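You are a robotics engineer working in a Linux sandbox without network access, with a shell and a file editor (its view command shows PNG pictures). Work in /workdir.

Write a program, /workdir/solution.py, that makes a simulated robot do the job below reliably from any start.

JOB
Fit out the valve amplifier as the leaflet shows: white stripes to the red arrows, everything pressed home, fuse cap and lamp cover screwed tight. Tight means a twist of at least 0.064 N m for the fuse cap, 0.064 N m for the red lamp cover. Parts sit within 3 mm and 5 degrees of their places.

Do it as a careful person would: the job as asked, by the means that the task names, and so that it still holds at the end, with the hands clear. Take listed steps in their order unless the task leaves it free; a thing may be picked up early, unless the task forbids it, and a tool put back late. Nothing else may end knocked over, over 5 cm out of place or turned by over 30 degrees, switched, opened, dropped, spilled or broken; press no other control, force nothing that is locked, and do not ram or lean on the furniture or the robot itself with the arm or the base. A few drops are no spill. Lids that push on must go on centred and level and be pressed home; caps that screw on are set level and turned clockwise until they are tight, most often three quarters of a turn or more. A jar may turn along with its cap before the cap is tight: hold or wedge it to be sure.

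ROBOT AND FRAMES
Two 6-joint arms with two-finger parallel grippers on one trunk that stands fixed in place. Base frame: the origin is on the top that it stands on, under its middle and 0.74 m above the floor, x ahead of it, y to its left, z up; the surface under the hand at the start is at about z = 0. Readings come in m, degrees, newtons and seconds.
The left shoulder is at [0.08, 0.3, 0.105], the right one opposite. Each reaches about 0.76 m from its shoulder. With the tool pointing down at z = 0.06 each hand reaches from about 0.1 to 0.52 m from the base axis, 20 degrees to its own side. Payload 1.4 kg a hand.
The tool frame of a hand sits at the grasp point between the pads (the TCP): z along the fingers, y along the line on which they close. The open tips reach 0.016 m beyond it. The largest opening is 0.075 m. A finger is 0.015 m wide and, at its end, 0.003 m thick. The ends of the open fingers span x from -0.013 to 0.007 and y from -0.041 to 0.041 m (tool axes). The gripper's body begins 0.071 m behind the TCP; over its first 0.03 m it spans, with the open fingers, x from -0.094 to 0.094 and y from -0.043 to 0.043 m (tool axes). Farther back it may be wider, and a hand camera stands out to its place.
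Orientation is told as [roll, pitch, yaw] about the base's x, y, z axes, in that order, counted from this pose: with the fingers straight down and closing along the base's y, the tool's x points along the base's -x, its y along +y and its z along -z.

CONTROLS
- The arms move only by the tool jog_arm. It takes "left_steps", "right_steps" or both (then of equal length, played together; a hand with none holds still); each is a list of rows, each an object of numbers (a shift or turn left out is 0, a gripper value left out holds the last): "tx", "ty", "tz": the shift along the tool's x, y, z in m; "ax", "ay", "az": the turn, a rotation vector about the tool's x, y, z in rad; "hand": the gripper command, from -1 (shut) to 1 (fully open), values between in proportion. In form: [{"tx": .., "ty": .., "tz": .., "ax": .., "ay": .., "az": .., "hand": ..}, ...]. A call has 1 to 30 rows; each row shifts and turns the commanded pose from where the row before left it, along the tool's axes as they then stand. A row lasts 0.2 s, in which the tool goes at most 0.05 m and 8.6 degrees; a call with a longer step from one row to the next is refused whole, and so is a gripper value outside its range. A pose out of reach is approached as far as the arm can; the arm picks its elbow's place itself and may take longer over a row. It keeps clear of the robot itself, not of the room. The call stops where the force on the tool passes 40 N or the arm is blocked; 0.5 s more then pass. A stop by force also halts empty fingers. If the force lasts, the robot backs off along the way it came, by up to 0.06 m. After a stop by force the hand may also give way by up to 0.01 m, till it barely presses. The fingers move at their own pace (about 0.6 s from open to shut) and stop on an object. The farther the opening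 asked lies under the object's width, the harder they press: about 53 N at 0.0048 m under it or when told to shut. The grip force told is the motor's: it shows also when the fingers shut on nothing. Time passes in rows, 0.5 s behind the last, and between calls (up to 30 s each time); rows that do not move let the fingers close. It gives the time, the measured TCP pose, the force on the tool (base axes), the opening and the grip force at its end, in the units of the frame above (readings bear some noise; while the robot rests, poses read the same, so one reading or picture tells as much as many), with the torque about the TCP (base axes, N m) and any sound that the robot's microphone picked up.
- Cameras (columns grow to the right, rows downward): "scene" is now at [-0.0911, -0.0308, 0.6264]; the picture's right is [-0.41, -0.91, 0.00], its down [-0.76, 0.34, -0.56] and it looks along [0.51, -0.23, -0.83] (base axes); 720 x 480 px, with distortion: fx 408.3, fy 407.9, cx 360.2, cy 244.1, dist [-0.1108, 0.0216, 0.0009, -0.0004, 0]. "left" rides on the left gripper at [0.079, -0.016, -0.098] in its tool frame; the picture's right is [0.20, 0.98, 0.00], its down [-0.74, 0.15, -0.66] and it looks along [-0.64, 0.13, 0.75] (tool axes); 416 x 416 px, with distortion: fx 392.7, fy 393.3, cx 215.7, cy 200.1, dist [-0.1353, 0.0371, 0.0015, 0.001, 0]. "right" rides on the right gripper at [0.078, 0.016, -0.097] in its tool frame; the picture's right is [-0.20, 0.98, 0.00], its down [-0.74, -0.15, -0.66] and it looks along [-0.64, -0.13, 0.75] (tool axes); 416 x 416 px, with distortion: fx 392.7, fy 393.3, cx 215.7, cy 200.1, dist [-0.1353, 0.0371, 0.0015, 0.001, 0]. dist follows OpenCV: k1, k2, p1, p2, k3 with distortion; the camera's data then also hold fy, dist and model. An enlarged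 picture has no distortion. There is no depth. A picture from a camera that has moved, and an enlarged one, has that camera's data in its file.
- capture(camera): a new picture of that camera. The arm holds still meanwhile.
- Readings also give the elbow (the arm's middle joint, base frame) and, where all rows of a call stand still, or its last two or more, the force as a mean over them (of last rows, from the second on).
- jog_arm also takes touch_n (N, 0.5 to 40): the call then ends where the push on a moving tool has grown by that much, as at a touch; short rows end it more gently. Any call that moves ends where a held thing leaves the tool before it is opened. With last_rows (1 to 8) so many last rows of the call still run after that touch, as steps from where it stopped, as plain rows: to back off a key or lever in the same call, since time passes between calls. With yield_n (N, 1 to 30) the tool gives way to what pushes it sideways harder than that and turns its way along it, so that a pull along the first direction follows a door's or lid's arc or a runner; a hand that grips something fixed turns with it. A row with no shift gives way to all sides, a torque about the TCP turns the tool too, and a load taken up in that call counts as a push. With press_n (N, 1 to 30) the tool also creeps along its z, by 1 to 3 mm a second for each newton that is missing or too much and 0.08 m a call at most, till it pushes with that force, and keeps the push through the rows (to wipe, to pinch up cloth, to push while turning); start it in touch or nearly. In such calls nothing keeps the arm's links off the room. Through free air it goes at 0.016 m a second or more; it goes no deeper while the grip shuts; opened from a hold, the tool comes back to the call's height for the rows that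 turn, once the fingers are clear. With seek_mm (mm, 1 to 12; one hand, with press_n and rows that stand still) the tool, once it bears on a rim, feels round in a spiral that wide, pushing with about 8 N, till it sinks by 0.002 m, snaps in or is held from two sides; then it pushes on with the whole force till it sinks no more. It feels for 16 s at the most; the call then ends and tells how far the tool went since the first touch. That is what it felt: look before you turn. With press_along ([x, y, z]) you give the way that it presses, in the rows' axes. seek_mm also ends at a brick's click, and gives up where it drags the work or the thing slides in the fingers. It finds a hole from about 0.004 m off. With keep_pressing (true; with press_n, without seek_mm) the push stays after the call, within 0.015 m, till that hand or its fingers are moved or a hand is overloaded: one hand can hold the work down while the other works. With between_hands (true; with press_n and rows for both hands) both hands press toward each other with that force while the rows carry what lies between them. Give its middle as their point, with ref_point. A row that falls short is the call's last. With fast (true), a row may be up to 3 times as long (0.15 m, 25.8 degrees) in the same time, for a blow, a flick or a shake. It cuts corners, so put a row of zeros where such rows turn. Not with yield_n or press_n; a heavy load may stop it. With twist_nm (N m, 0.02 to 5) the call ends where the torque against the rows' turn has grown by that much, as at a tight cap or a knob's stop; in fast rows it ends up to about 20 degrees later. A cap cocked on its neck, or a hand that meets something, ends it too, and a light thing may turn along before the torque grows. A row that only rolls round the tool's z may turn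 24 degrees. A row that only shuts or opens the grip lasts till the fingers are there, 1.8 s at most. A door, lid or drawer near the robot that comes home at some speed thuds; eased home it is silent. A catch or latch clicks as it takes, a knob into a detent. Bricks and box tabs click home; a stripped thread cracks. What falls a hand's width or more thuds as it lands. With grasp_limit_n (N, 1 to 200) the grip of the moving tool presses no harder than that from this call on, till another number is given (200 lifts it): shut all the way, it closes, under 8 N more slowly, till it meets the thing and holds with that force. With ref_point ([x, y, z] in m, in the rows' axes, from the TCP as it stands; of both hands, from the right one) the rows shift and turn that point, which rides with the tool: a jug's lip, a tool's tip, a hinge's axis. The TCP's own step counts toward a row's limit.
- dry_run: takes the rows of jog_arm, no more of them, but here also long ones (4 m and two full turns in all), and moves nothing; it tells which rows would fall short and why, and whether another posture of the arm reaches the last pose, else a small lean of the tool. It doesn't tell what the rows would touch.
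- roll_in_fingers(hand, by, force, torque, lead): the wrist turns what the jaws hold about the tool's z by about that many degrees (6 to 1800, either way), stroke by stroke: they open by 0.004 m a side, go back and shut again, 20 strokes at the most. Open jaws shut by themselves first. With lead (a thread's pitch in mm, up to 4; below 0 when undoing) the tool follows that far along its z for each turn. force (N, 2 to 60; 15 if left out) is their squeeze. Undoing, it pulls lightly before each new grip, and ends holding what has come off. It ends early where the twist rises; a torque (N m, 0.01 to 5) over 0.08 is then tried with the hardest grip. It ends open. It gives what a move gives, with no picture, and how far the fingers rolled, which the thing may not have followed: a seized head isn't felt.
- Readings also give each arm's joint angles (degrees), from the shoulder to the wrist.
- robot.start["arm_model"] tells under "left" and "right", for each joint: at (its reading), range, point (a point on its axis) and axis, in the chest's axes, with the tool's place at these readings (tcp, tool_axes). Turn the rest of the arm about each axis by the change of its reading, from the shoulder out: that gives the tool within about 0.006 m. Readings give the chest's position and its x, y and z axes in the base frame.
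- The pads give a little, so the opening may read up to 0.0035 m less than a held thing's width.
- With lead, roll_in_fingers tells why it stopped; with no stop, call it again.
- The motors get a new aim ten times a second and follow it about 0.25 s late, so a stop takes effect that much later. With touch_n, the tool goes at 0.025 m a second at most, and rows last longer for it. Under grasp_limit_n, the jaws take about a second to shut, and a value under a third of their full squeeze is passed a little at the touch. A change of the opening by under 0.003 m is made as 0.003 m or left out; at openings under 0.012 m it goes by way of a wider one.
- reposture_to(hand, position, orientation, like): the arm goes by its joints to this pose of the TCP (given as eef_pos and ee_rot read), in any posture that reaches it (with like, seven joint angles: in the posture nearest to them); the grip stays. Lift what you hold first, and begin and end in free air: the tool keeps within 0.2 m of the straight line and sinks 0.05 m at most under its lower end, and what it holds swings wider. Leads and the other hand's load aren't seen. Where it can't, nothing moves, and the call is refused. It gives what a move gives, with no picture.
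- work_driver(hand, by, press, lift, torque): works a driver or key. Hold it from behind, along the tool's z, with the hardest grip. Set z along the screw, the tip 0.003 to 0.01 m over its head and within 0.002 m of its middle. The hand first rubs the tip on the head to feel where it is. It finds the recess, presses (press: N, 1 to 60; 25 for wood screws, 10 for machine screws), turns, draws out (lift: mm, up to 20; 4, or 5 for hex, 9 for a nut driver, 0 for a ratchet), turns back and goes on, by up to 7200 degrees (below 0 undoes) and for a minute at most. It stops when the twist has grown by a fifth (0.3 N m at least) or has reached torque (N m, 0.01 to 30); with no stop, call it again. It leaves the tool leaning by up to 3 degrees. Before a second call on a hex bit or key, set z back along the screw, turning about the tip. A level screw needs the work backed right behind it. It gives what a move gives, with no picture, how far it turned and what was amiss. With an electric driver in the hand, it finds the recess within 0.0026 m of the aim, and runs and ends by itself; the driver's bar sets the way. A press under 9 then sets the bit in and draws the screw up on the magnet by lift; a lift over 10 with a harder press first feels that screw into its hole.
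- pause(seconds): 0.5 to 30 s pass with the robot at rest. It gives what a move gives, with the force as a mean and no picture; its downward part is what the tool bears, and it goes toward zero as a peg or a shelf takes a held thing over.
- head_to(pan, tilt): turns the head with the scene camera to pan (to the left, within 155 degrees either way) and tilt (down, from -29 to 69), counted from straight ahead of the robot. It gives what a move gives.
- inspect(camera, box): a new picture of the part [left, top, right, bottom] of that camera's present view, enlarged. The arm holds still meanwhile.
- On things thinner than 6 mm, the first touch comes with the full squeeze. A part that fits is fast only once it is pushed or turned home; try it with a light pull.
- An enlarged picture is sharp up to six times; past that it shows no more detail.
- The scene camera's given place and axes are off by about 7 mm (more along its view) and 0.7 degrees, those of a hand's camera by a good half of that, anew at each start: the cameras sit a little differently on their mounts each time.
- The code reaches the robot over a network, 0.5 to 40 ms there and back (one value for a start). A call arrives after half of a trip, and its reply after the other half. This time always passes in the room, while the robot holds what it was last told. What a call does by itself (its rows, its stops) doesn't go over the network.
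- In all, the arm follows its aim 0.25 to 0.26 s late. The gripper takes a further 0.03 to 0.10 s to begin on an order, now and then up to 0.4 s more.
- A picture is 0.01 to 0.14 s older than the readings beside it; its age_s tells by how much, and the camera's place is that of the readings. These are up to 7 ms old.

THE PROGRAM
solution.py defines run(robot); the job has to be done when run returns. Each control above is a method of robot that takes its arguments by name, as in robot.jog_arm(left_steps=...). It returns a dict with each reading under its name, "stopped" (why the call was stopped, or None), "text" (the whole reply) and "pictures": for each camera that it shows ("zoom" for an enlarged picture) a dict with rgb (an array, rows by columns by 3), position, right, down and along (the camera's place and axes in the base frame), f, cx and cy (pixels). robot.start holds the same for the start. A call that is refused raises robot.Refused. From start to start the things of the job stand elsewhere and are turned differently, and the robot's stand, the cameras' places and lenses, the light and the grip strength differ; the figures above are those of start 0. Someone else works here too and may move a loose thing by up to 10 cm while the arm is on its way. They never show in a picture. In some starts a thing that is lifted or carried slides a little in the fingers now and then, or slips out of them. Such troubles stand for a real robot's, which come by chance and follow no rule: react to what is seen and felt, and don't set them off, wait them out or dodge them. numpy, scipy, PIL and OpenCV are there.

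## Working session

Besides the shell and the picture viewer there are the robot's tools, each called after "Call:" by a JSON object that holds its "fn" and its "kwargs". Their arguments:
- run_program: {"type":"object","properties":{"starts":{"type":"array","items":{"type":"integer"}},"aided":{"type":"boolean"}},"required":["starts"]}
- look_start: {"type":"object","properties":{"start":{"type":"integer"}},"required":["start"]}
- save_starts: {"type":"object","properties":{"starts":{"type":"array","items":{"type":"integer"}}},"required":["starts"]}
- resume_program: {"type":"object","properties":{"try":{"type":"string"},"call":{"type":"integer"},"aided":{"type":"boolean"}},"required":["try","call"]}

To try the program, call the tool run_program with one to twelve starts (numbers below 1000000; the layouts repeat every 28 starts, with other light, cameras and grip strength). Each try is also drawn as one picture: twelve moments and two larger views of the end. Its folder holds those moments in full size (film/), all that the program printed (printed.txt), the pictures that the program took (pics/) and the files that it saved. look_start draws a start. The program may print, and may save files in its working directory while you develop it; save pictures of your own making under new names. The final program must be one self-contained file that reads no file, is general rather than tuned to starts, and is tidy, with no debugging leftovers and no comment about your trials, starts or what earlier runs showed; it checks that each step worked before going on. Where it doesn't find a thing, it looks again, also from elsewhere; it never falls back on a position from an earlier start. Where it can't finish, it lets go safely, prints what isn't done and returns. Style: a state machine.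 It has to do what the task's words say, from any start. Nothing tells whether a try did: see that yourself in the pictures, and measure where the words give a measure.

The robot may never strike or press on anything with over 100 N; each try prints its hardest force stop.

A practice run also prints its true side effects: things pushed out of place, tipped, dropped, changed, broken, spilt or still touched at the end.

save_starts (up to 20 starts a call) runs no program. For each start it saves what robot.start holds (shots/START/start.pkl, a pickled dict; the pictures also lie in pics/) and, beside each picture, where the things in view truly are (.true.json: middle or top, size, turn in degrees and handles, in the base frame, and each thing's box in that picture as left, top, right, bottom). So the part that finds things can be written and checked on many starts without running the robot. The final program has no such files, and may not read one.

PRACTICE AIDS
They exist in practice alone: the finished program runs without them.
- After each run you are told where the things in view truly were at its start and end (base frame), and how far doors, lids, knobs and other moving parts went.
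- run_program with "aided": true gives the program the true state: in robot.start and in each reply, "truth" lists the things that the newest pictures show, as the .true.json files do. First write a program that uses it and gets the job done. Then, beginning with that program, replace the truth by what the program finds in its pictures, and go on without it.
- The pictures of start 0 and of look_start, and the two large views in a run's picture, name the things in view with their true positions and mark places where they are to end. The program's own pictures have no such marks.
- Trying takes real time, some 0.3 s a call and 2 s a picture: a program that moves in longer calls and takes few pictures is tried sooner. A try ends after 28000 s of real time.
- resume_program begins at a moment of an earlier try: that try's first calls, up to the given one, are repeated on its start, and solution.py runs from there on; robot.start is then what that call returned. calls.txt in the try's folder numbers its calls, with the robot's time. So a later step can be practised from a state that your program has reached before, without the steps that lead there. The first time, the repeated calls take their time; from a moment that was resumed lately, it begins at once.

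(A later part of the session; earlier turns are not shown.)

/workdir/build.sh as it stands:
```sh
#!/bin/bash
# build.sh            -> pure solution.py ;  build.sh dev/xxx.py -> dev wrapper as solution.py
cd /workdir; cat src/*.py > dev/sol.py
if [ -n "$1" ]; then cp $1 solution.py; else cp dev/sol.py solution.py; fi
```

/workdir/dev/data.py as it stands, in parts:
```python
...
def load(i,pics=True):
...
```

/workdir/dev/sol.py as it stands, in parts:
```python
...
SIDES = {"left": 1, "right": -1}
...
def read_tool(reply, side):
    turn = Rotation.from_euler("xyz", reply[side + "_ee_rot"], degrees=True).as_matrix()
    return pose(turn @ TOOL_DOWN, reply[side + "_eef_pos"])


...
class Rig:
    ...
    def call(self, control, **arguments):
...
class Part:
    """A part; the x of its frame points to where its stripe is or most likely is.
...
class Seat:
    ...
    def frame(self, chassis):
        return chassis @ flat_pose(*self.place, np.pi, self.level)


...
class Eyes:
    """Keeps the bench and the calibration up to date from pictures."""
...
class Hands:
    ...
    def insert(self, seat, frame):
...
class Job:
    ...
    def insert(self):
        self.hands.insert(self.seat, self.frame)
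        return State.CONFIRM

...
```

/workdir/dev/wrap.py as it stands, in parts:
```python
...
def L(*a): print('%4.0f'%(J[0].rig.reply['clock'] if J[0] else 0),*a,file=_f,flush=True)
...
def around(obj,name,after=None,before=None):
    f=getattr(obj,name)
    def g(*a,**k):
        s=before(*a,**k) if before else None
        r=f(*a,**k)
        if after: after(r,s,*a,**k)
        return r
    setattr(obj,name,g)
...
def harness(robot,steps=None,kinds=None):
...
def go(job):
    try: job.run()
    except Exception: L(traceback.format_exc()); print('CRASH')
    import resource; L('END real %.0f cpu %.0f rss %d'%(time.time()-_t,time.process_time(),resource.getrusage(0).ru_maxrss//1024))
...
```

```bash
cd /workdir && cat src/85_hands.py
```

```text
# ----------------------------------------------------------------------------
# Taking parts, putting them down and fitting them
# ----------------------------------------------------------------------------

SCREWING_SQUEEZE, TIGHT_TWIST, THREAD_ANGLE = 40.0, 0.17, 3.1 * 360 * DEG
LIGHT_PUSH, PUSHES_IN_HAND, PUSHES_ON_TOP = 2.0, (9, 18, 23), (18, 25, 30, 34)
TRIES_ASIDE, HELD_UP = (0.0, 0.0, 0.6, -0.6, 0.0), 0.011


class Hands:
    """The work of the hand that holds a part."""

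    def __init__(self, rig, bench, arms, eyes):
        self.rig, self.bench, self.arms, self.eyes = rig, bench, arms, eyes
        self.opening, self.width = FULL_OPENING, 0.0

    def miss_of(self, tool):
        """How far the hand has come to rest off a pose; it must not be so far that something holds it up."""
        miss = self.rig.tool(self.arms.side)[:3, 3] - tool[:3, 3]
        if np.linalg.norm(miss) > HELD_UP:
            raise Trouble("the hand is held up on its way")
        return miss

    def settle_at(self, tool):
        """Glides to a pose; where the arm comes to rest too far off it, it draws back a little and comes again, better aimed."""
        rig, side, aside = self.rig, self.arms.side, 0 * UP
        lead, back = rig.lead_toward(side, tool), 0.008 * unit(rig.tool(side)[:3, 3] - tool[:3, 3])
        rig.glide(side, tool, 0.06, lead)
        for _ in range(3):
            miss = self.miss_of(tool)
            aside = np.clip(aside - miss / 2, -0.004, 0.004)
            joints = joints_for(side, shifted(tool, aside + np.outer((1, 1, 0.4, 0), back)))
            if np.linalg.norm(miss) < 0.002 or np.isnan(joints).any():
                return
            rig.jog(side, joints + np.outer((0, 0, 1, 1), lead))

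    def ease_to(self, tool):
        self.rig.glide(self.arms.side, tool, 0.04, self.rig.lead_toward(self.arms.side, tool))

    def come_to(self, pick):
        """Brings the open hand from just short of a hold into it."""
        rig, side = self.rig, pick.side
        self.opening = pick.opening
        if abs(rig.aim[side] - pick.opening) > 0.002:
            rig.set_fingers(side, pick.opening)
        for tool in shifted(pick.tool, np.outer((0.8, 0.4), pick.way)):
            rig.glide(side, tool)
            self.miss_of(tool)
        self.settle_at(pick.tool)

    def take(self, part, pick):
        """Shuts the fingers on a part; where there is only an awkward hold, a shallow pinch will do."""
        rig, arms, side = self.rig, self.arms, pick.side
        self.come_to(pick)
        rig.set_fingers(side, 0.0)
        grip, height = pinched(part.kind, inverse(rig.tool(side)) @ part.frame)
        self.width = rig.width(side)
        narrowest = part.kind.radius_at(height + np.array([-0.006, 0.006])).min() * (1.6 if pick.cost > AWKWARD else 2) - 0.0037
        if not max(narrowest, 0.6 * part.kind.radius) < self.width < pick.opening - 0.003:
            raise Mistaken(f"the fingers did not close on the {part.kind.name}")
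        arms.held, arms.grip, part.handled, rig.heard = part, grip, True, ""

    def holds(self):
        return self.arms.held is not None and self.rig.width(self.arms.side) > 0.6 * self.width

    def make_sure_of_hold(self):
        if not self.holds():
            raise Trouble(f"the {self.arms.held.kind.name} has slipped out of the fingers")

    def foot(self):
        return apply(self.rig.tool(self.arms.side), self.arms.grip[:3, 3])

    def push(self, force):
        return self.rig.push(self.arms.side, self.arms.grip[:3, 3], force)

    def lift(self, straight):
        """Draws the part straight up by so much, or else takes the best way into the clear; it is let go if it is stuck."""
        rig, side, part, start = self.rig, self.arms.side, self.arms.held, self.foot()[2]
        tool = rig.tool(side)
        way = straight * UP if straight else way_off(rig.calibration, self.arms.router(side, self.width), tool, HOVER)[0]
        rig.glide(side, shifted(tool, way), 0.06)
        if self.foot()[2] < start + straight - 0.012 and self.push(-PUSHES_IN_HAND[-1]) < start + 0.006:
            self.arms.follow()
            self.let_go()
            raise Stuck(f"the {part.kind.name} is stuck")
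        self.arms.follow()
        self.make_sure_of_hold()
        part.seat = None

    def let_go(self):
        rig, arms, part = self.rig, self.arms, self.arms.held
        rig.ease(arms.side)
        rig.set_fingers(arms.side, self.opening)
        arms.held = None
        self.back_off(part)

    def back_off(self, part):
        rig, side = self.rig, self.arms.side
        tool = rig.tool(side)
        way, _ = way_from(rig.calibration, self.bench, part, side, self.opening, tool)
        rig.glide(side, shifted(tool, way))

    def shove(self, part, pick, stroke):
        """Pushes a part along with the fingertips, for as long as it gives way."""
        rig, side, way, length = self.rig, pick.side, unit(stroke), np.linalg.norm(stroke) + RUN_UP
        self.come_to(pick)
        for along in np.linspace(0, length, 2 + int(length / 0.02))[1:]:
            rig.glide(side, shifted(pick.tool, along * way), 0.05)
            gone = (rig.tool(side) - pick.tool)[:3, 3] @ way
            if gone < along - 0.008:
                break
        part.frame, part.examined = shifted(part.frame, max(gone - RUN_UP, 0) * way), False
        rig.glide(side, shifted(pick.tool, (gone - 0.008) * way))
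        self.back_off(part)
        if gone < length / 2:
            raise Trouble(f"the {part.kind.name} does not give way")

    def put_back(self, pick):
        """Returns what the hand holds to where it was taken."""
        if np.linalg.norm(self.rig.tool(pick.side)[:3, 3] - pick.tool[:3, 3]) > 0.05:
            self.arms.travel(pick.side, joints_for(pick.side, shifted(pick.tool, pick.way)))
        self.ease_to(pick.tool)
        self.arms.follow()
        self.let_go()

    def lookouts(self, place, frame):
        """Tool poses from which to aim at a place: right over it, or first drawn back if the part would hide it."""
        arms, calibration = self.arms, self.rig.calibration
        over = shifted(frame, place.lift * UP) @ inverse(arms.grip)
        if isinstance(place, (Hole, Seat)) and over[2, 0] > 0.45:
            tools = shifted(over, np.array([[0.0], [0.02]]) * UP - (0.026 + arms.held.kind.radius) * unit(over[:3, 0] * (1, 1, 0)))
            yield from tools[room_for(calibration, arms.router(arms.side, self.width), tools) > 0.005][:1]
        yield over

    def aim(self, place, frame, level=None):
        """Looks at the held part and its place; returns the pose in which it is to end there."""
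        bench, part, foot = self.bench, self.arms.held, frame[:3, 3]
        self.make_sure_of_hold()
        if isinstance(place, Rest):
            sight = self.eyes.look_in_hand(level=level)
            if isinstance(place, Hole):
                self.eyes.find_rack(sight, 0.002 if level is None else 0.004)
                self.arms.follow()
                foot = bench.hole_near(foot)
        else:
            post = np.array([*foot[:2], DECK_Z])
            sight = self.eyes.look_in_hand(post + 0.01 * np.vstack([circle(4), 2.5 * UP]), level)
            if place.holder:
                foot = foot + self.eyes.find_holder(sight, place.holder, post) - post
        keyed = isinstance(place, Seat) and part.kind.stripe
        return along_axis(frame[:3, 2], foot, (frame if keyed else part.frame)[:3, 0])

    def line_up(self, place, frame):
        """Moves the part until it shows right over its place; returns the pose in which it is to end."""
        rig, arms = self.rig, self.arms
        for _ in range(3):
            frame = self.aim(place, frame)
            column = shifted(frame @ inverse(arms.grip), np.linspace(place.lift, 0, 4)[:, None] * UP)
            step = step_between(rig.tool(arms.side), column[0])
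            room = room_for(rig.calibration, empty_hand(arms.side, self.width, self.bench.obstacles([arms.held])), column)
            if room.min() < -0.0015 or np.linalg.norm(step[3:]) > 30 * DEG:
                raise Trouble(f"the {arms.held.kind.name} sits too differently in the fingers")
            if np.linalg.norm(step[:3]) < 0.005 and np.linalg.norm(step[3:]) < 5 * DEG:
                break
            rig.glide(arms.side, column[0], lead=rig.lead_toward(arms.side, column[0]))
        return frame

    def tool_at(self, frame, height):
        """The tool's pose with the part over its own, and its foot so high."""
        return shifted(frame, (height - frame[2, 3]) * UP) @ inverse(self.arms.grip)

    def lower_in(self, place, frame, slack):
        """Lowers the part past each ledge from a hover just over it, stirring it where it is held up; returns whether it is down.

        What goes over something is always stirred on the last ledge, as that is too low to be told by the height alone.
        The heights that count as past a ledge are raised by the slack.
        """
        rig, arms = self.rig, self.arms
        for ledge, floor in zip(place.ledges, [*np.add(place.ledges[1:], 0.004), frame[2, 3]]):
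            descent = Descent(rig, arms.side, arms.grip[:3, 3], self.tool_at(frame, ledge + 0.004))
            descent.hover_at(descent.target, place.play / 2)
            height, past = descent.feel_down(ledge, floor), np.clip(floor + 0.002, ledge - 0.005, ledge - 0.002) + slack
            for anyway in (ledge == place.ledges[-1] < place.rim, False):
                if (anyway or height > past) and not rig.latches():
                    height = self.stir(frame, height, 0.001 + 3 * place.play)
            if height > past or rig.latches():
                return rig.latches() != 0
        return True

    def stir(self, frame, height, radius):
        """Draws the foot to and fro through its place in ever new directions, under a light push; returns how high it then is."""
        side, foot, middle = self.arms.side, self.arms.grip[:3, 3], self.tool_at(frame, height)
        ways = np.repeat(circle(16)[7 * np.arange(9) % 16], 3, axis=0) * np.resize([0.4, 1, 1], 27)[:, None]
        self.rig.jog(side, [bent(side, joints_for(side, shifted(middle, radius * way)), foot, LIGHT_PUSH * (0.5 * way - 1.5 * UP))
                            for way in [*ways, 0 * UP]])
        return self.push(4 * LIGHT_PUSH)

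    def slanted(self, place, frame, way, tilt, along, height):
        """The tool's pose with the part leaning by a share of the slant, and its foot so far along a way and so high."""
        turn = Rotation.from_rotvec(tilt * np.copysign(place.slant, place.slide) * np.cross(UP, way)).as_matrix()
        return pose(turn @ frame[:3, :3], np.append(frame[:2, 3], height) + along * way) @ inverse(self.arms.grip)

    def slides(self, place, frame):
        """The ways along which the arm has room to slide the part in; best are those in the arm's own plane."""
        arms, reach = self.arms, abs(place.slide)
        across = link_frames(arms.side, joints_for(arms.side, self.tool_at(frame, place.rim)))[0][:3, 1]
        router = empty_hand(arms.side, self.width, self.bench.obstacles([arms.held]))
        for line in (np.cross(UP, across), across) if reach else ():
            ways = [way for way in (line, -line) if room_for(self.rig.calibration, router, np.array(
                [self.slanted(place, frame, way, 1, along, place.rim + up) for along, up in ((-reach, 0.015), (reach / 2, -0.003))])).min() > 0.002]
            if ways:
                return ways
        return []

    def slide_in(self, place, frame, way):
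        """Draws the leaning part over the rim until its edge catches in the hole, and rights it; returns whether it is in."""
        rig, side, foot, reach = self.rig, self.arms.side, self.arms.grip[:3, 3], abs(place.slide)

        def posture(tilt, along, height, force=0 * UP):
            return bent(side, joints_for(side, self.slanted(place, frame, way, tilt, along * reach, height)), foot, force)

        top = place.rim + 0.003 + 1.5 * reach * np.sin(place.slant)
        rig.jog(side, [posture(0, 0, top + 0.003), posture(0.5, -0.5, top + 0.005)])
        descent = Descent(rig, side, foot, self.slanted(place, frame, way, 1, -reach, top))
        descent.hover_at(descent.target, reach / 3)
        rig.jog(side, descent.lead + [posture(1, -1, (top + place.rim) / 2), posture(1, -1, place.rim - 0.001),
                                      posture(1, -1, place.rim - 0.001, -LIGHT_PUSH / 2 * UP)])
        touch = min(self.foot()[2], place.rim + 0.002) - 0.001
        drawing = [posture(1, 1.4 * share - 1, touch, LIGHT_PUSH * (share * way - UP)) for share in (0.25, 0.5, 0.75, 1)]
        righting = [posture(tilt, 0.4, touch - 0.002 * (1 - tilt), LIGHT_PUSH * (way - UP)) for tilt in (0.8, 0.6, 0.4, 0.2, 0, 0)]
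        rig.jog(side, descent.lead * (1, 0, 0, 0, 1, 1) + (drawing + righting))
        height, entered = self.push(2 * LIGHT_PUSH), max(touch - 0.0028, place.rim - 0.005)
        if height > entered and np.linalg.norm((self.foot() - frame[:3, 3])[:2]) < 0.004:
            height = self.push(3 * LIGHT_PUSH)
            if height > entered and place.slide < 0:
                height = self.stir(frame, height, 0.003)
        if height > entered:
            return False
        rig.glide(side, shifted(rig.tool(side), min(frame[2, 3] - height - 0.001, -0.002) * UP), 0.025)
        down, offset = max(touch - 0.0055, frame[2, 3] + 0.003), self.foot() - frame[:3, 3]
        return self.foot()[2] < down or self.stir(shifted(frame, offset), self.foot()[2], 0.002) < down

    def touch_rim(self, place, frame):
        """Sets the part down on the rim beside the hole, to learn how high its foot is; returns whether it has met the rim."""
        rig, side = self.rig, self.arms.side
        beside_hole = shifted(frame, 2 * place.slide * unit(rig.tool(side)[:3, 1] * (1, 1, 0)))
        descent = Descent(rig, side, self.arms.grip[:3, 3], self.tool_at(beside_hole, place.rim + 0.008))
        descent.hover_at(descent.target, 0.001)
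        return descent.feel_down(place.rim, place.rim - 0.011) > place.rim - 0.008

    def feed_in(self, place, frame):
        """Gets the part into its place in light touches, with a new look after each miss; returns its pose there."""
        self.rig.heard = ""
        for attempt, aside in enumerate(TRIES_ASIDE):
            ways = self.slides(place, frame)
            if ways:
                way = ways[attempt % len(ways)]
                is_down = self.slide_in(place, shifted(frame, aside * place.slide * np.cross(UP, ways[0])), way)
            else:
                is_down = self.lower_in(place, frame, 0.0007 * attempt * (self.arms.held.kind in SCREWED))
            if is_down and (isinstance(place, Hole) or np.linalg.norm((self.foot() - frame[:3, 3])[:2]) < 0.007):
                return frame
            level = next((ledge for ledge in place.ledges if abs(min(self.foot()[2], place.rim) - ledge) < 0.004), None)
            if level is None and ways:
                self.lift(place.rim + 0.012 - self.foot()[2])
                level = place.rim if self.touch_rim(place, frame) else None
            if level is None:
                self.lift(place.rim + 0.012 - self.foot()[2])
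            frame = self.aim(place, frame, level)
        raise Trouble(f"the {self.arms.held.kind.name} does not go in")

    def put_down(self, rest, frame):
        arms, part = self.arms, self.arms.held
        if isinstance(rest, Hole):
            frame = self.feed_in(rest, self.line_up(rest, frame))
        else:
            try:
                frame = self.line_up(rest, frame)
            except Mistaken:
                part.handled = part.oriented = False
            self.ease_to(shifted(frame, -0.0015 * UP) @ inverse(arms.grip))
        self.make_sure_of_hold()
        arms.follow()
        part.move_to(frame[:3, 3], frame[:3, 2])
        part.examined, self.rig.heard = part.handled and frame[2, 2] > 0.99, ""
        self.let_go()

    def press_home(self, seat):
        """Pushes the part till it snaps in, as hard as fingers and wrist allow; or lightly to its level, if it does not snap.

        A shield is left to be pressed from the top, since one that is held may lever its valve loose.
        """
        rig, arms = self.rig, self.arms
        if seat.snaps:
            most = 4 * LIGHT_PUSH if seat.kind is SHIELD else rig.most_push(arms.side, arms.grip[:3, 3])
            for force in np.unique(np.minimum(PUSHES_IN_HAND, most)):
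                if not rig.latches():
                    self.push(force)
            if rig.latches() < 0:
                raise Trouble(f"the {seat.kind.name} has loosened what is under it")
        elif not any(self.foot()[2] < seat.level + 0.002 or self.push(force) < seat.level + 0.003 for force in (5, 10)):
            raise Trouble(f"the {seat.kind.name} does not go home")

    def insert(self, seat, frame):
        part = self.arms.held
        frame = self.line_up(seat, frame)
        if part.kind.stripe and not part.stripe_seen:
            raise Trouble(f"the stripe of the {part.kind.name} does not show")
        frame = self.feed_in(seat, frame)
        part.seat = seat
        self.press_home(seat)
        part.frame = frame
        self.let_go()
        part.frame = shifted(frame, -seat.drop * UP)

    def press_on_top(self, part, pick):
        """Pushes a part that is in its seat with the fingertips, ever harder, till it snaps."""
        rig, side, tips = self.rig, pick.side, TIP_Z * UP
        self.opening, above = pick.opening, shifted(pick.tool, 0.006 * UP)
        rig.glide(side, shifted(above, 0.007 * UP))
        descent = Descent(rig, side, tips, above)
        descent.hover_at(above, 0.001)
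        descent.sink(0.009)
        is_there = rig.push(side, tips, 9) > part.point(part.kind.length)[2] - 0.007
        for force in PUSHES_ON_TOP:
            if is_there and rig.latches() < 1:
                rig.push(side, tips, force)
        rig.ease(side)
        rig.glide(side, shifted(rig.tool(side), 0.008 * UP))
        self.back_off(part)
        if not is_there:
            raise Mistaken(f"no {part.kind.name} is under the fingertips")

    def twist_after(self, side, postures):
        """Turns what the fingers hold; returns the torque that this takes, which is endless where they skid round it."""
        try:
            self.rig.jog(side, postures, fast=True)
        except Trouble:
            if "left the tool" in str(self.rig.reply["stopped"]):
                return np.inf
            raise
        return self.rig.twist(side)

    def screw_tight(self, part, pick, arc):
        """Turns a cap clockwise in strokes along an arc of tool poses, till its thread is used up and it is tight twice running.

        The twist that counts as tight is the one asked for and the friction of the wrist on top. Returns whether it came to that.
        """
        rig, side = self.rig, pick.side
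        ahead, back = joints_for(side, shifted(arc, -0.003 * UP)), joints_for(side, arc)
        self.come_to(pick)
        turned, twists, stretches = 0.0, [], np.array_split(np.arange(len(arc))[::-2][::-1], 1 + len(arc) // 12)
        while turned < 2 * THREAD_ANGLE:
            rig.set_fingers(side, 0.0, SCREWING_SQUEEZE)
            if rig.width(side) < 0.0135:
                raise Mistaken(f"no {part.kind.name} is between the fingers")
            twists.append(max([self.twist_after(side, ahead[rows]) for rows in stretches]))
            turned += (len(arc) - 1) * ARC_STEP
            rig.set_fingers(side, pick.opening)
            if turned > THREAD_ANGLE and min(twists[-2:]) > TIGHT_TWIST:
                self.back_off(part)
                return True
            rig.jog(side, np.concatenate([back[::-3], back[[0, 0]]]), fast=True)
        return False
```

Call:
{"fn": "save_starts", "kwargs": {"starts": [167]}}

```text
shots/167: start.pkl, pics/000_scene.true.json, pics/000_right.true.json, pics/000_left.true.json
```

```bash
cd /workdir && cat dev/wrap.py | head -150; cat src/80_eyes.py
```

```text
"""Dev harness: logs states, saves annotated pictures and a record of looks."""
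import sys,time,pickle,warnings,traceback,os; sys.path.insert(0,'/workdir/dev'); warnings.simplefilter('ignore')
import sol
from sol import *
np.set_printoptions(precision=1,suppress=True,linewidth=220)
_f=open('log.txt','w'); _t=time.time(); J=[None]; TR=[[]]; TC=[None]; N=[0]; LIMIT=[1500]
def L(*a): print('%4.0f'%(J[0].rig.reply['clock'] if J[0] else 0),*a,file=_f,flush=True)
def extra(r): return ' | '.join(l for l in r['text'].split('\n') if not l.startswith(('left_','right_','chest','head','clock','left joints','right joints','truth')))
def around(obj,name,after=None,before=None):
    f=getattr(obj,name)
    def g(*a,**k):
        s=before(*a,**k) if before else None
        r=f(*a,**k)
        if after: after(r,s,*a,**k)
        return r
    setattr(obj,name,g)
def ch(p): return apply(inverse(J[0].bench.chassis),p)*1000
def truth_of(part):
    if TC[0] is None or J[0].bench is None: return None
    G=J[0].bench.chassis@inverse(TC[0]); T=[(apply(G,t['centre']),t) for t in TR[0] if t['name']==part.kind.name and 'centre' in t]
    if not T: return None
    c,t=min(T,key=lambda e:np.linalg.norm(e[0]-part.middle)); return c,wrap(t.get('yaw',0)*DEG+heading(G[:3,0])),t.get('tilt')
def vs(part):
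    t=truth_of(part)
    return '' if t is None else 'err %s tyaw %.0f/%.0f ttilt %s'%((part.middle-t[0])*1000,t[1]/DEG,heading(part.frame[:3,0 if part.stands else 2])/DEG,t[2])
def line(im,p,pts,col,closed=False):
    px=p.project(pts)
    if px.min()>-3000: cv2.polylines(im,[np.round((px*2+.5)*16).astype(np.int32)],closed,col,1,cv2.LINE_AA,4)
def outline(im,p,kind,frame,col):
    for h in (0,kind.length) if not kind.stripe else (.002,.014,.033,kind.length):
        line(im,p,apply(frame,kind.radius_at(h)*circle(24)+h*UP),col,True)
    if kind.stripe: line(im,p,apply(frame,[(.0143,0,.012),(.0143,0,.016)]),(0,0,255))
def shot(tag,sight,part,**k):
    N[0]+=1; p=sight.picture; im=cv2.resize(p.rgb[...,::-1].copy(),None,fx=2,fy=2,interpolation=cv2.INTER_CUBIC)
    outline(im,p,part.kind,part.frame,(0,255,0)); cv2.putText(im,'%d %s %s'%(N[0],tag,part.kind.name),(5,22),0,.7,(0,255,255),2)
    os.makedirs('m',exist_ok=True); cv2.imwrite('m/%03d.jpg'%N[0],im); rig=J[0].rig; B=J[0].bench
    d=dict(p.__dict__); d['rgb']=cv2.imencode('.png',p.rgb)[1]
    pickle.dump(dict(roots=dict(TRUE_ROOTS),tag=tag,pic=d,kind=part.kind.name,frame=part.frame,truth=truth_of(part),gains=J[0].eyes.gains[p.camera],joints={s:rig.joints(s) for s in SIDES},width={s:rig.width(s) for s in SIDES},
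      chassis=B.chassis,rack=B.rack,tray=B.tray,leaflet=B.leaflet,parts=[(q.kind.name,q.frame,q.quality,q.fitted) for q in B.parts if q is not part],**k),open('m/%03d.pkl'%N[0],'wb'))
    return '#%d'%N[0]
def harness(robot,steps=None,kinds=None):
    job=Job(robot); J[0]=job; rig=job.rig
    if steps:
        for s in job.seats: s.done=s.step not in steps or bool(kinds and s.kind not in kinds)
    FO=lambda side:np.array(rig.reply[side+'_contact_force'])
    def jogged(side,joints,*a,**k): Q['jog']=np.reshape(joints,(-1,6))
    around(rig,'jog',before=jogged)
    def called(r,s,control,**k):
        if 'truth' in r and control in('capture','inspect'):
            TR[0]=r['truth']
            for t in r['truth']:
                if t['name']=='amplifier chassis': TC[0]=flat_pose(*t['centre'][:2],(t['yaw']+90)*DEG)@pose(place=(-.0045,.002,0))
        if r.get('stopped') or 'heard' in r['text'] or 'out of reach' in r['text']: L('   !',control,extra(r)[:300])
        if 'out of reach' in r['text'] and control=='jog_arm': L('     rows',np.round(Q['jog'][::3]/DEG).astype(int).tolist())
    around(rig,'call',called)
    for st in State:
        if st is State.DONE: continue
        def make(st,f):
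            def g():
                t=time.process_time()
                if rig.reply['clock']>LIMIT[0] and st is State.CHOOSE: L('TIME LIMIT'); return State.FINISH
                if rig.reply['clock']>LIMIT[0]+150: raise RuntimeError('time limit')
                try: r=f()
                except Trouble as e: L('TROUBLE in',st.value,':',e); raise
                B=job.bench; x=''
                if st in(State.SURVEY,State.SEARCH): x=str([k.name for k in KINDS if B.missing(k)])+' unseen %d'%len(job.eyes.unseen)
                if st is State.CHOOSE and r is State.APPROACH: x='=== %s at %s stands %d may_seat %d cost %.1f %s'%(job.part.kind.name,ch(job.part.middle),job.part.stands,job.may_seat,job.pick.cost,job.pick.side)
                if st is State.CARRY: x='-> %s %s'%('SEAT' if isinstance(job.place,Seat) else 'hole' if isinstance(job.place,Hole) else 'stand' if job.frame[2,2]>.8 else 'lay',ch(job.frame[:3,3]))+' toolz %s'%(rig.tool(job.arms.side)[:3,2]*100)
                L(st.value,'cpu %.1f'%(time.process_time()-t),x); return r
            return g
        setattr(job,st.value,make(st,getattr(job,st.value)))
    def refitted(r,s,sight,bench,part,*a):
        if sight.picture.camera!='scene' and part is job.part: L('   check',shot('check',sight,part,prior=s),'q %.2f'%r,'moved',(part.frame[:3,3]-s[:3,3])*1000,'stripe',int(part.stripe_seen),'or',int(part.oriented),vs(part))
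    around(sol,'refit',refitted,lambda sight,bench,part,*a:part.frame.copy())
    def sought(r,s,sight,bench,part,*a):
        if part.frame is not Q.get('refitted'): L('   REFOUND',shot('check',sight,part,prior=s),'q %.2f'%r,'moved',(part.middle-apply(s,part.kind.length/2*UP))*1000,'tilt %.0f'%(np.arccos(part.frame[2,2])/DEG))
    Q={}
    around(sol,'refit',lambda r,s,sight,bench,part,*a:part is job.part and Q.update(refitted=part.frame))
    around(sol,'seek_near',sought,lambda sight,bench,part,*a:part.frame.copy())
    around(Arms,'get_clear',lambda r,s,a,side:L('   GET CLEAR',s,'->',own_arm_gaps(side,rig.joints(side))*1000),lambda a,side:own_arm_gaps(side,rig.joints(side))*1000)
    _fs=sol.find_stripe
    def held(r,s,sight,part,tool):
        Q.update(held=r)
        if r<.5*part.kind.least: L('   MISTAKEN',shot('hand',sight,part,prior=part.frame,level=None),'q %.2f'%r,vs(part))
    around(sol,'fit_held',held); around(sol,'find_stripe',lambda r,s,*a:Q.update(stripe=r))
    around(Eyes,'register',lambda r,s,*a:Q.update(reg=r))
    around(Bench,'push_chassis',None,lambda b,c:L('   CHASSIS PUSHED',step_between(b.chassis,c)*1000))
    around(Eyes,'give_up',lambda r,s,e,part:L('   GIVE UP',part.kind.name,ch(part.middle)))
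    around(rig.calibration,'take_in_level',lambda r,s,p,point,level:L('   level %.1f'%((point[2]-level)*1000),'->',(apply(r,point)-point)*1000))
    def looked(r,s,eyes,target=None,level=None):
        part=eyes.arms.held; d=step_between(s,eyes.arms.grip)
        L('   inhand',shot('hand',r,part,prior=rig.tool(eyes.arms.side)@s,level=level),'q %.2f'%Q['held'],'reg',Q['reg'],'stripe',int(Q.get('stripe',0)),'d',d[:3]*1000,d[3:]/DEG,'foot',ch(part.frame[:3,3]),vs(part))
    around(Eyes,'look_in_hand',looked,lambda eyes,*a,**k:eyes.arms.grip.copy())
    around(Eyes,'find_holder',lambda r,s,eyes,sight,kind,place:L('   holder',ch(r),'d',(r-place)*1000))
    around(sol,'rack_holes',lambda r,s,*a:Q.update(holes=len(r[0])))
    def racked(r,s,eyes,sight,doubt):
        B=job.bench; c=sight.picture.camera; d=(sight.picture.frame@inverse(s[1]))
        L('   rack',c,'n',Q['holes'],r,'el %.0f'%(np.arcsin(-sight.picture.frame[2,2])/DEG),'d',(B.rack[:2,3]-s[0][:2,3])*1000,'%.1f'%(heading((inverse(s[0])@B.rack)[:3,0])/DEG),'cam moved',(apply(d,B.rack[:3,3])-B.rack[:3,3])*1000,Rotation.from_matrix(d[:3,:3]).as_rotvec()/DEG)
    around(Eyes,'find_rack',racked,lambda eyes,sight,doubt:(job.bench.rack.copy(),sight.picture.frame.copy()))
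    around(rig,'push',lambda r,s,side,point,force:L('   push',force,'foot',ch(apply(rig.tool(side),point)),'F',FO(side)))
    around(sol,'pinched',None,lambda *a:sys._getframe(2).f_code.co_name=='take' and L('   take w %.1f'%(rig.width(job.pick.side)*1000),'miss',(rig.tool(job.pick.side)-job.pick.tool)[:3,3]*1000,'F',FO(job.pick.side),'toolz',job.pick.tool[:3,2]*100,'lean %.0f'%(np.arccos(-job.pick.tool[:3,2]@job.part.frame[:3,2])/DEG)))
    around(Hands,'settle_at',lambda r,s,h,tool,*a:rig.reply['clock']-s>2.4 and L('   settled in %.1f s'%(rig.reply['clock']-s),(rig.tool(job.arms.side)-tool)[:3,3]*1000),lambda *a:rig.reply['clock'])
    around(sol,'fit_near',lambda r,s,sight,*a:Q.update(near=r,sight=sight))
    def tipped(r,s,sight,kind,frame,*a):
        if sys._getframe(2).f_code.co_name=='find_seated':
            L('   tipped fit q %.2f tilt %.0f (plain %.2f)'%(r[1],np.arccos(abs(r[0][2,2]))/DEG,s[1])); Q['near']=r if r[1]>max(s[1]+.15,kind.least) else s
        elif r[1]>kind.least+.1: L('   tipped loose',kind.name,'q %.2f tilt %.0f'%(r[1],np.arccos(abs(r[0][2,2]))/DEG),ch(r[0][:3,3]))
    around(sol,'fit_tipped',tipped,lambda *a:Q.get('near'))
    def confirmed(r,s,eyes,part):
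        f,m=Q['near']; x=''; p=Part(part.kind,f.copy())
        if part.kind.stripe: x='stripe %d %.1f'%(_fs(Q['sight'],p),wrap(heading(p.frame[:3,0])-heading(job.bench.chassis[:3,0])-np.pi)/DEG)
        t=truth_of(part)
        if t and part.kind.stripe: x+=' TRUEYAW %.1f'%(wrap(t[1]-heading(job.bench.chassis[:3,0]))/DEG)
        L('   CONFIRM',shot('confirm',Q['sight'],p,prior=part.frame),part.kind.name,'q %.2f'%m,'d',(f[:3,3]-part.frame[:3,3])*1000,'tilt %.1f'%(np.arccos(f[2,2])/DEG),vs(part),x)
    around(Eyes,'find_seated',confirmed)
    foot=lambda:ch(apply(rig.tool(job.arms.side),job.arms.grip[:3,3]))
    around(Hands,'slide_in',lambda r,s,h,place,frame,way:L('   slide',way,'->',r,'foot',foot(),'aim',ch(frame[:3,3])))
    around(Hands,'lower_in',lambda r,s,h,place,frame,slack:L('   lower ->',r,'foot',foot(),'aim',ch(frame[:3,3])))
    around(Hands,'touch_rim',lambda r,s,h,place,frame:L('   touch_rim ->',r,'foot',foot(),'aim',ch(frame[:3,3])))
    around(Hands,'stir',None,lambda h,frame,height,radius:L('   stir %.1f from'%(radius*1000),foot(),'F',FO(job.arms.side)))
    around(Descent,'hover_at',lambda r,s,d,*a:L('   hover miss',d.miss()*1000))
    around(rig,'twist',lambda r,s,side:L('   twist %.2f'%r,'w %.1f'%(rig.width(side)*1000),'z %.1f'%(rig.tool(side)[2,3]*1000),'F',FO(side)))
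    around(rig,'would_reach',lambda r,s,side,tool:r or L('   would not reach',side,own_arm_gaps(side,joints_for(side,tool))*1000))
    def relaxed(r,s,side):
        if s is None: return
        d=(read_tool(rig.reply,side)-s[0])[:3,3]*1000; dt=rig.reply['clock']-s[1]
        if side in rig.adrift: L('   RESYNC REFUSED')
        elif abs(s[2]).max()>4 or abs(d).max()>1.5 or dt>1: L('   resync off',s[2],'moved',d,'%.1fs'%dt)
    around(rig,'relax',relaxed,lambda side:(read_tool(rig.reply,side),rig.reply['clock'],(read_tool(rig.reply,side)-rig.commanded[side])[:3,3]*1000) if side in rig.adrift else None)
    around(Hands,'shove',lambda r,s,h,part,pick,stroke:L('   shoved',stroke*1000,'to',ch(part.middle),'F',FO(pick.side)))
    around(Hands,'miss_of',None,lambda h,tool:np.linalg.norm((rig.tool(job.arms.side)-tool)[:3,3])>.005 and L('   way miss',(rig.tool(job.arms.side)-tool)[:3,3]*1000,'F',FO(job.arms.side)))
    return job
def go(job):
    try: job.run()
    except Exception: L(traceback.format_exc()); print('CRASH')
    import resource; L('END real %.0f cpu %.0f rss %d'%(time.time()-_t,time.process_time(),resource.getrusage(0).ru_maxrss//1024))
def inject(job,what,kinds):
    """practice-only faults: what in unseen/stripe/drop/dropmat/dropin"""
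    left={k:2 if what=='unseen' else 1 for k in kinds}; rig=job.rig
    def due():
        if job.part and left.get(job.part.kind,0)>0: left[job.part.kind]-=1; L('INJECT',what); return True
    def drop():
        s=job.arms.side; rig.set_fingers(s,rig.width(s)+.012); rig.call('pause',seconds=1); rig.glide(s,shifted(rig.tool(s),.03*UP)); rig.set_fingers(s,0)
    if what in('unseen','stripe'):
        f=Eyes.find_seated
        def g(e,part):
            r=f(e,part)
            if what=='unseen': return None if due() else r
            if r and r.stripe_seen and rig.latches()>0 and due(): r.frame=r.frame@spun(6*DEG)
            return r


# ----------------------------------------------------------------------------
# Moving the arms about, and looking
# ----------------------------------------------------------------------------

class Arms:
    """Moves one arm at a time among all that is known, with the other one parked."""

    def __init__(self, rig, bench):
        self.rig, self.bench = rig, bench
        self.side, self.held, self.grip = "right", None, None
        self.unexplored = [box(bench.site, (-0.2, -0.6, -0.1), (0.5, 0.6, 0.11))]

    def router(self, side, opening):
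        on_tool, other = hand_spheres(side, opening), other_side(side)
        if self.held and side == self.side:
            spheres = self.held.spheres()
            on_tool = np.vstack([on_tool, np.column_stack([apply(self.grip, spheres[:, :3]), spheres[:, 3]])])
        return Router(side, self.bench.obstacles([self.held]) + self.unexplored + idle_arm(other, self.rig.joints(other)), on_tool)

    def move(self, side, goal, opening=None, tries=3):
        router = self.router(side, min(self.rig.width(side), opening or FULL_OPENING))
        rows = router.rows(router.route(self.rig.joints(side), goal))
        self.rig.calibration.local[side] = 0.0
        try:
            self.rig.jog(side, rows, opening, fast=True)
        except Astray:
            if tries == 1:
                raise
            self.get_clear(side)
            self.move(side, goal, opening, tries - 1)
        self.rig.relax(side)

    def get_clear(self, side):
        """Takes a hand that the robot has held back a little way off from the robot's own body."""
        rig, ways = self.rig, unit(circle(12) + np.array([0.2, 0.8, 2.0])[:, None, None] * UP).reshape(-1, 3)
        joints = joints_for(side, shifted(rig.tool(side), 0.03 * ways))
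        joints = joints[joint_margin(joints) > 0]
        if len(joints) and own_arm_gaps(side, rig.joints(side))[0] < 0.02:
            solid, wrist, own = self.router(side, rig.width(side)).all_gaps(joints)
            best = np.argmax(np.minimum(own, 0.04) + 3 * np.minimum(np.minimum(solid, wrist), 0.008))
            with contextlib.suppress(Astray):
                rig.jog(side, np.linspace(rig.joints(side), joints[best], 4)[1:])
            rig.relax(side)

    def park(self, side):
        if sweep(self.rig.joints(side), PARK) > 1:
            self.move(side, PARK)

    def park_both(self):
        for side in (self.side, other_side(self.side)):
            self.park(side)

    def can_reach(self, goal):
        try:
            self.router(self.side, self.rig.width(self.side)).route(self.rig.joints(self.side), goal)
        except Trouble:
            return False
        return True

    def travel(self, side, goal, opening=None):
        self.park(other_side(side))
        self.side = side
        self.move(side, goal, opening)
        self.rig.adrift.add(side)
        self.rig.relax(side)
< truncated lines 218-280 >
...s(rig.calibration.chassis)
            self.calibrate_arm(side)
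        rig.calibration.fix_chassis()
        bench.move_chassis(rig.calibration.chassis)

    def calibrate_arm(self, side):
        """Looks at the chassis in postures that differ as much as they can."""
        rig, used, pictures, good = self.rig, [], [], 0
        for y in (0.1, -0.1, 0.05, -0.05, 0.0, 0.1, -0.1, 0.05, -0.05):
            joints, cameras = self.arms.views(side, apply(self.bench.chassis, (0, y + 0.03 * SIDES[side], DECK_Z)), (0.22, 0.28, 0.36))
            if len(joints) and good < 5:
                novelty = np.min([np.minimum(abs(joints - before)[:, 3:], 50 * DEG).sum(1) for before in used], 0) if used else 0
                best = np.argmin(8 * cameras[:, 2, 3] + 4 * cameras[:, 2, 2] + sweep(joints, rig.joints(side)) / 10 - novelty / (30 * DEG))
                used.append(joints[best])
                self.arms.travel(side, joints[best], FULL_OPENING)
                pictures.append(rig.look(side))
                good += self.register(pictures[-1], 0.025) > 0
        self.arms.park(side)
        rig.calibration.take_in_fingertips(pictures + [rig.look(side)], rig.width(side))
        if good < 2:
            raise Trouble(f"the {side} hand's camera does not find the chassis")

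    # Finding parts

    def survey(self):
        """Goes over the whole mat with the head's camera."""
        rig, bench, wide, tiles = self.rig, self.bench, [], []
        for y in (-0.39, -0.165, 0.51, 0.285, 0.06):
            wide.append(rig.turn_head(apply(bench.site, (0, y, 0))))
            for x in (-0.23, 0, 0.24):
                tile = rig.look_closely("scene", apply(bench.site, [(x + u, y + v, 0.02) for u in (-0.12, 0.12) for v in (-0.113, 0.113)]), 0.05)
                if tile:
                    self.register(tile, 0.012)
                    tiles.append(tile)
        rig.calibration.head_moved()
        for picture in wide + tiles:
            rig.calibration.locate(picture)
        sights = [self.sight(picture, fixtures=bench.fixtures()[:-4]) for picture in wide + tiles]
        bench.rack = fit_outline(sights, bench.rack, board_outline(RACK_HALF, RACK_TOP), "wood")
        bench.tray = fit_outline(sights, bench.tray, board_outline(TRAY_HALF, TRAY_TOP), "wood")
        bench.leaflet = fit_outline(sights, bench.leaflet, leaflet_outline, "pale")
        sights, screens = sights[len(wide):], self.screens("scene")
        for sight in sights:
            sight.screens = screens
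        self.find_rack(max(sights, key=lambda sight: len(rack_holes(sight, bench.rack)[0])), 0.02)
        self.arms.unexplored, self.unseen = [], bench.ground_cells()
        self.take_stock(sights)

    def take_stock(self, sights):
        """Adds the missing parts that show to the bench, in the place of doubtful ones, and strikes off the ground that was seen."""
        bench = self.bench
        bench.parts = [part for part in bench.parts if part.sure or not any(sight.sees(part.middle) for sight in sights)]
        fuse = find_fuse(sights, bench) if bench.missing(FUSE) else None
        bench.parts += [fuse] if fuse else []
        kinds = KINDS
        while kinds:
            found = [part for part in find_parts(sights, bench, list(filter(bench.missing, kinds)))
                     if not any(overlap(part, other) or overlap(other, part) for other in bench.parts)]
            bench.parts += found
            kinds = [kind for kind in KINDS if any(part.kind is kind and part.sure for part in found)]
        ranked = sorted((part for part in bench.parts if not part.suspect), key=lambda part: -part.quality - part.handled)
        spare = [part for kind in KINDS for part in [part for part in ranked if part.kind is kind][kind.count:]]
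        bench.parts = [part for part in bench.parts if part not in spare]
        for sight in sights:
            pixels = sight.picture.project(self.unseen)
            bare = (sight.share(pixels, COLOURS.index("ground")) > 0.6) | (sight.picture.camera != "scene")
            self.unseen = self.unseen[~(bare & sight.picture.holds(pixels, 25) & sight.sees(self.unseen))]

    def review(self, picture, chosen=None):
        """Measures the loose parts that a hand's picture shows whole, gives up those that are gone, and takes in new ones."""
        sight = self.sight(picture)
        for part in self.bench.loose():
            sight.screens = self.screens(picture.camera, [part])
            whole = sight.sees(part.corners() + 0.002 * UP).mean() > 0.8 and picture.scale_at(part.middle) < 0.0009
            if part is chosen or whole and not part.examined and not part.in_rack:
                met = (seek_near if part is chosen else refit)(sight, self.bench, part)
                part.quality = max(met, part.quality)
                if met < DOUBTFUL * part.kind.least:
                    self.give_up(part)
        if chosen in self.bench.parts:
            self.bench.parts = [part for part in self.bench.parts if part is chosen or part.handled or not overlap(chosen, part)]
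        sight.screens = self.screens(picture.camera)
        self.take_stock([sight])

    def give_up(self, part):
        """Strikes a part off the bench and marks the ground round it to be searched."""
        self.bench.parts.remove(part)
        self.bench.has_lost |= part.handled and beside(self.bench.deck, DECK_HALF, part.middle) < 0.03
        cells = self.bench.ground_cells()
        far = np.linalg.norm((self.unseen - part.middle)[:, :2], axis=1) >= 0.13
        self.unseen = np.vstack([self.unseen[far], cells[np.linalg.norm((cells - part.middle)[:, :2], axis=1) < 0.13]])

    def search(self):
        """Looks with a hand's camera at the likeliest ground not yet seen; returns whether there was any."""
        rig, bench = self.rig, self.bench
        sure = [solid for part in bench.parts if part.sure for solid in part.solids()]
        while len(self.unseen):
            weights = bench.chance_of_parts(self.unseen) * (gaps(sure, self.unseen[:, None], 0.006, floor=False) > 0)
            for part in bench.parts:
                weights += (not part.sure) * 5 * (np.linalg.norm(self.unseen - part.middle, axis=1) < 0.025)
            apart = np.linalg.norm(self.unseen[:, None] - self.unseen, axis=-1)
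            centre = np.argmax((apart < 0.07) @ weights)
            if weights[apart[centre] < 0.07].sum() < 2:
                break
            target, near, choices = self.unseen[centre], apart[centre] < 0.16, []
            screens = Screens([solid.corners() for solid in bench.fixtures() + sure])
            for side in SIDES:
                joints, cameras = self.arms.views(side, target, (0.24, 0.32))
                effort = sweep(joints, rig.joints(side)) / 60 + 0.1 * (side != self.arms.side)
                for index in np.argsort(effort + cameras[:, 2, 2])[:120:2]:
                    pixels = rig.lenses[side].project(self.unseen[near], cameras[index])
                    shows = rig.lenses[side].holds(pixels, 30) & (pixels[:, 1] < 280) & ~screens.hide(cameras[index, :3, 3], self.unseen[near])
                    choices.append((weights[near] @ shows * np.exp(-effort[index]), side, joints[index]))
            gain, side, joints = max(choices, key=lambda choice: choice[0], default=(0, None, None))
            if gain > 1:
                self.arms.travel(side, joints, FULL_OPENING)
                picture = rig.look(side)
                self.register(picture, 0.008)
                self.review(picture)
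                self.unseen = self.unseen[np.linalg.norm(self.unseen - target, axis=1) > 0.02]
                return True
            self.unseen = self.unseen[apart[centre] > 0.04]
        return False

    # Looking at the rack

    def find_rack(self, sight, doubt):
        """Measures the rack, which may be off by so much; returns whether enough of its holes show."""
        holes, pixels = rack_holes(sight, self.bench.rack)
        rack = self.rig.calibration.take_in_rack(sight.picture, self.bench.rack, holes, pixels, doubt) if len(holes) > 1 else None
        if rack is not None:
            self.bench.move_rack(rack)
        return rack is not None

    def look_at_rack(self, posture):
        """Measures the rack from above, past the held part, with the arm near to the posture in which it is to work there."""
        rig, arms, side = self.rig, self.arms, self.arms.side
        holes = apply(self.bench.rack, np.insert(RACK_HOLES, 2, RACK_TOP + 0.002, axis=1))
        joints, cameras = arms.views(side, holes.mean(0), (0.24, 0.3))
        mount = rig.calibration.mount(side)
        points = apply(mount @ inverse(cameras), (holes[:, None] + 0.014 * circle(4)).reshape(-1, 3))
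        hand = Screens(finger_corners(pose(), rig.width(side)) + [Part(arms.held.kind, arms.grip).corners()])
        lens, screens = rig.lenses[side], Screens([solid.corners() for solid in self.bench.obstacles([arms.held])])
        shows = lens.holds(lens.project(points, mount), 4) & ~hand.hide(mount[:3, 3], points)
        shows = shows.reshape(len(joints), -1, 4).all(-1)
        costs = abs(joints - posture) @ (3, 1, 1, 1, 2, 1) / (30 * DEG)
        near = np.argsort(costs - shows.sum(1))[:30]
        counts = [np.sum(shows[index] & ~screens.hide(cameras[index, :3, 3], holes)) for index in near]
        for index in near[np.argsort(costs[near] - 5 * np.sqrt(counts))][:9:4]:
            if arms.can_reach(joints[index]):
                arms.travel(side, joints[index])
                arms.follow()
                if self.find_rack(self.sight(self.look_with_hand()), 0.008):
                    return

    # Looking at one part

    def look_with_hand(self):
        picture = self.rig.look(self.arms.side)
        self.register(picture, 0.008)
        return picture

    def look_at(self, part):
        """A sight of a part through the hand's camera, enlarged if the part is small."""
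        sight = self.sight(self.look_with_hand(), [part])
        picture = self.rig.look_closely(self.arms.side, part.corners(), 0.018) if part.kind.length < 0.05 else None
        return self.sight(picture, [part]) if picture else sight

    def view(self, part):
        """Brings a hand's camera to a clear view of a part's side, and of its end if that tells which way round it is."""
        rig, choices = self.rig, []
        screens, slant = Screens([solid.corners() for solid in self.bench.obstacles([part])]), 0.6 if part.kind is SHIELD else 0.0
        for side, distances in itertools.product(SIDES, ((0.2, 0.26), (0.33, 0.4))):
            joints, cameras = self.arms.views(side, part.middle, distances)
            facing = unit(cameras[:, :3, 3] - part.middle) @ part.frame[:3, 2]
            costs = sweep(joints, rig.joints(side)) / 15 + (side != self.arms.side) + 4 * np.maximum(abs(abs(facing) - slant), 0.3 - slant / 3)
            for index in np.argsort(costs)[:40]:
                upper_arm = Screens([idle_arm(side, joints[index])[0].corners()])
                hidden = np.any([some.hide(cameras[index, :3, 3], part.corners() + 0.002 * UP) for some in (screens, upper_arm)], 0).mean()
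                choices.append((costs[index] + 10 * hidden + 15 * distances[0], side, joints[index]))
        if choices:
            _, side, joints = sorted(choices, key=lambda choice: choice[0])[min(7 * part.setbacks, len(choices) - 1)]
            self.arms.travel(side, joints, FULL_OPENING)

    def examine(self, part):
        self.view(part)
        self.review(self.look_with_hand(), part)
        if part not in self.bench.parts:
            raise Trouble(f"no {part.kind.name} shows where it was expected")
        part.examined = True

    def check(self, part):
        """Measures a part once more from just short of the hold on it."""
        bench, sight = self.bench, self.look_at(part)
        if part.in_rack:
            self.find_rack(sight, 0.005)
        met = seek_near(sight, bench, part, 0.002)
        if met < DOUBTFUL * part.kind.least and not part.seat and sight.sees(part.corners() + 0.002 * UP).mean() > 0.45:
            part.examined = False
            raise Trouble(f"the {part.kind.name} does not show from above the hold")
        foot, axis = bench.rested(part)
        if met > part.kind.least and not part.seat:
            part.frame = self.rig.calibration.take_in_level(sight.picture, part.middle, foot[2] + axis[2] * part.kind.length / 2) @ part.frame

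    def look_in_hand(self, target=None, level=None):
        """Measures how the part sits between the fingers, with its foot on the level if that is known.

        Returns the sight, which also takes in the target.
        """
        arms, rig, part = self.arms, self.rig, self.arms.held
        arms.follow()
        picture = self.look_with_hand()
        tool = arms.follow()
        if part.kind.length < 0.05:
            picture = rig.look_closely(arms.side, np.vstack([part.corners()] + ([] if target is None else [target])), 0.008) or picture
        sight = self.sight(picture, [part])
        if fit_held(sight, part, tool) < 0.5 * part.kind.least:
            raise Mistaken(f"what the fingers hold does not look like the {part.kind.name}")
        if level is not None:
            ray = part.frame[:3, 3] - sight.eye
            part.frame = shifted(part.frame, ray * np.clip((level - part.frame[2, 3]) / ray[2], -0.015, 0.015))
        if part.kind.stripe:
            find_stripe(sight, part)
        arms.grip = inverse(tool) @ part.frame
        sight.screens = self.screens(arms.side, fixtures=[])
        return sight

    def find_holder(self, sight, kind, place):
        """Where the foot of a holder on the deck shows."""
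        moves = 0.0018 * np.eye(6)[:2]
        frame, met = fit_edges(sight, kind, pose(place=place), place, moves)
        if met < kind.least:
            wider, better = fit_near(sight, kind, pose(place=place), place, moves, np.vstack([1.5 * circle(6), 3 * circle(12)])[:, :2])
            frame, met = (wider, better) if better > max(met + 0.15, kind.least + 0.05) else (frame, met)
        return frame[:3, 3] if met > DOUBTFUL * kind.least else place

    def find_seated(self, part):
        """A part in its seat as the hand's camera shows it from close by, or None; the black cap is faint on its black label."""
        sight = self.look_at(part)
        moves, starts = np.diag([0.001, 0.001, 0.0015, 1.5 * DEG, 1.5 * DEG, 0]), np.vstack([2 * circle(4), -1.5 * UP, 2.5 * UP])
        frame, met = fit_near(sight, part.kind, part.frame, part.frame[:3, 3], moves, starts @ np.eye(3, 6))
        if part.kind.length < 0.05 and met < part.kind.least:
            tipped, better = fit_tipped(sight, part.kind, part.frame)
            frame, met = (tipped, better) if better > max(met + 0.15, part.kind.least) else (frame, met)
        seen = Part(part.kind, frame)
        if part.kind.stripe:
            find_stripe(sight, seen)
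        return seen if met > (0.55 if part.kind is CAP else 0.85) * part.kind.least else None
```

```bash
cd /workdir && cat > dev/w_res2.py <<'E'
import sys; sys.path.insert(0,'/workdir/dev')
from wrap import *
import pickle
class Proxy:
    def __init__(s,r,start): s.r=r; s.start=start
    def __getattr__(s,n): return getattr(s.r,n)
def run(robot):
    job=harness(Proxy(robot,pickle.load(open('/workdir/shots/167/start.pkl','rb'))),steps=[8])
    sol.MOST_SETBACKS=20; LIMIT[0]=robot.start['clock']+700
    rig=job.rig; rig.call('pause',seconds=0.5); rig.commanded={s:read_tool(rig.reply,s) for s in SIDES}
    kn=[s for s in job.seats if s.step==8]; last=min(kn,key=lambda s:s.place[1])
    def before(*a):
        if job.bench.parts: return
        for s in job.seats:
            if s is not last:
                s.done=True; job.bench.parts.append(Part(s.kind,s.frame(job.bench.chassis),1.0,s,True,True,True,True))
    around(Arms,'park_both',None,before)
    def after(*a):
        for p in job.bench.parts: p.frame=p.seat.frame(job.bench.chassis)
    around(Eyes,'calibrate',after)
    f=Eyes.calibrate_arm
    def g(e,side):
        try: f(e,side)
        except Trouble as t: L('ignored',t)
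    Eyes.calibrate_arm=g
    go(job)
E
./build.sh dev/w_res2.py
```

```text
(no output)
```

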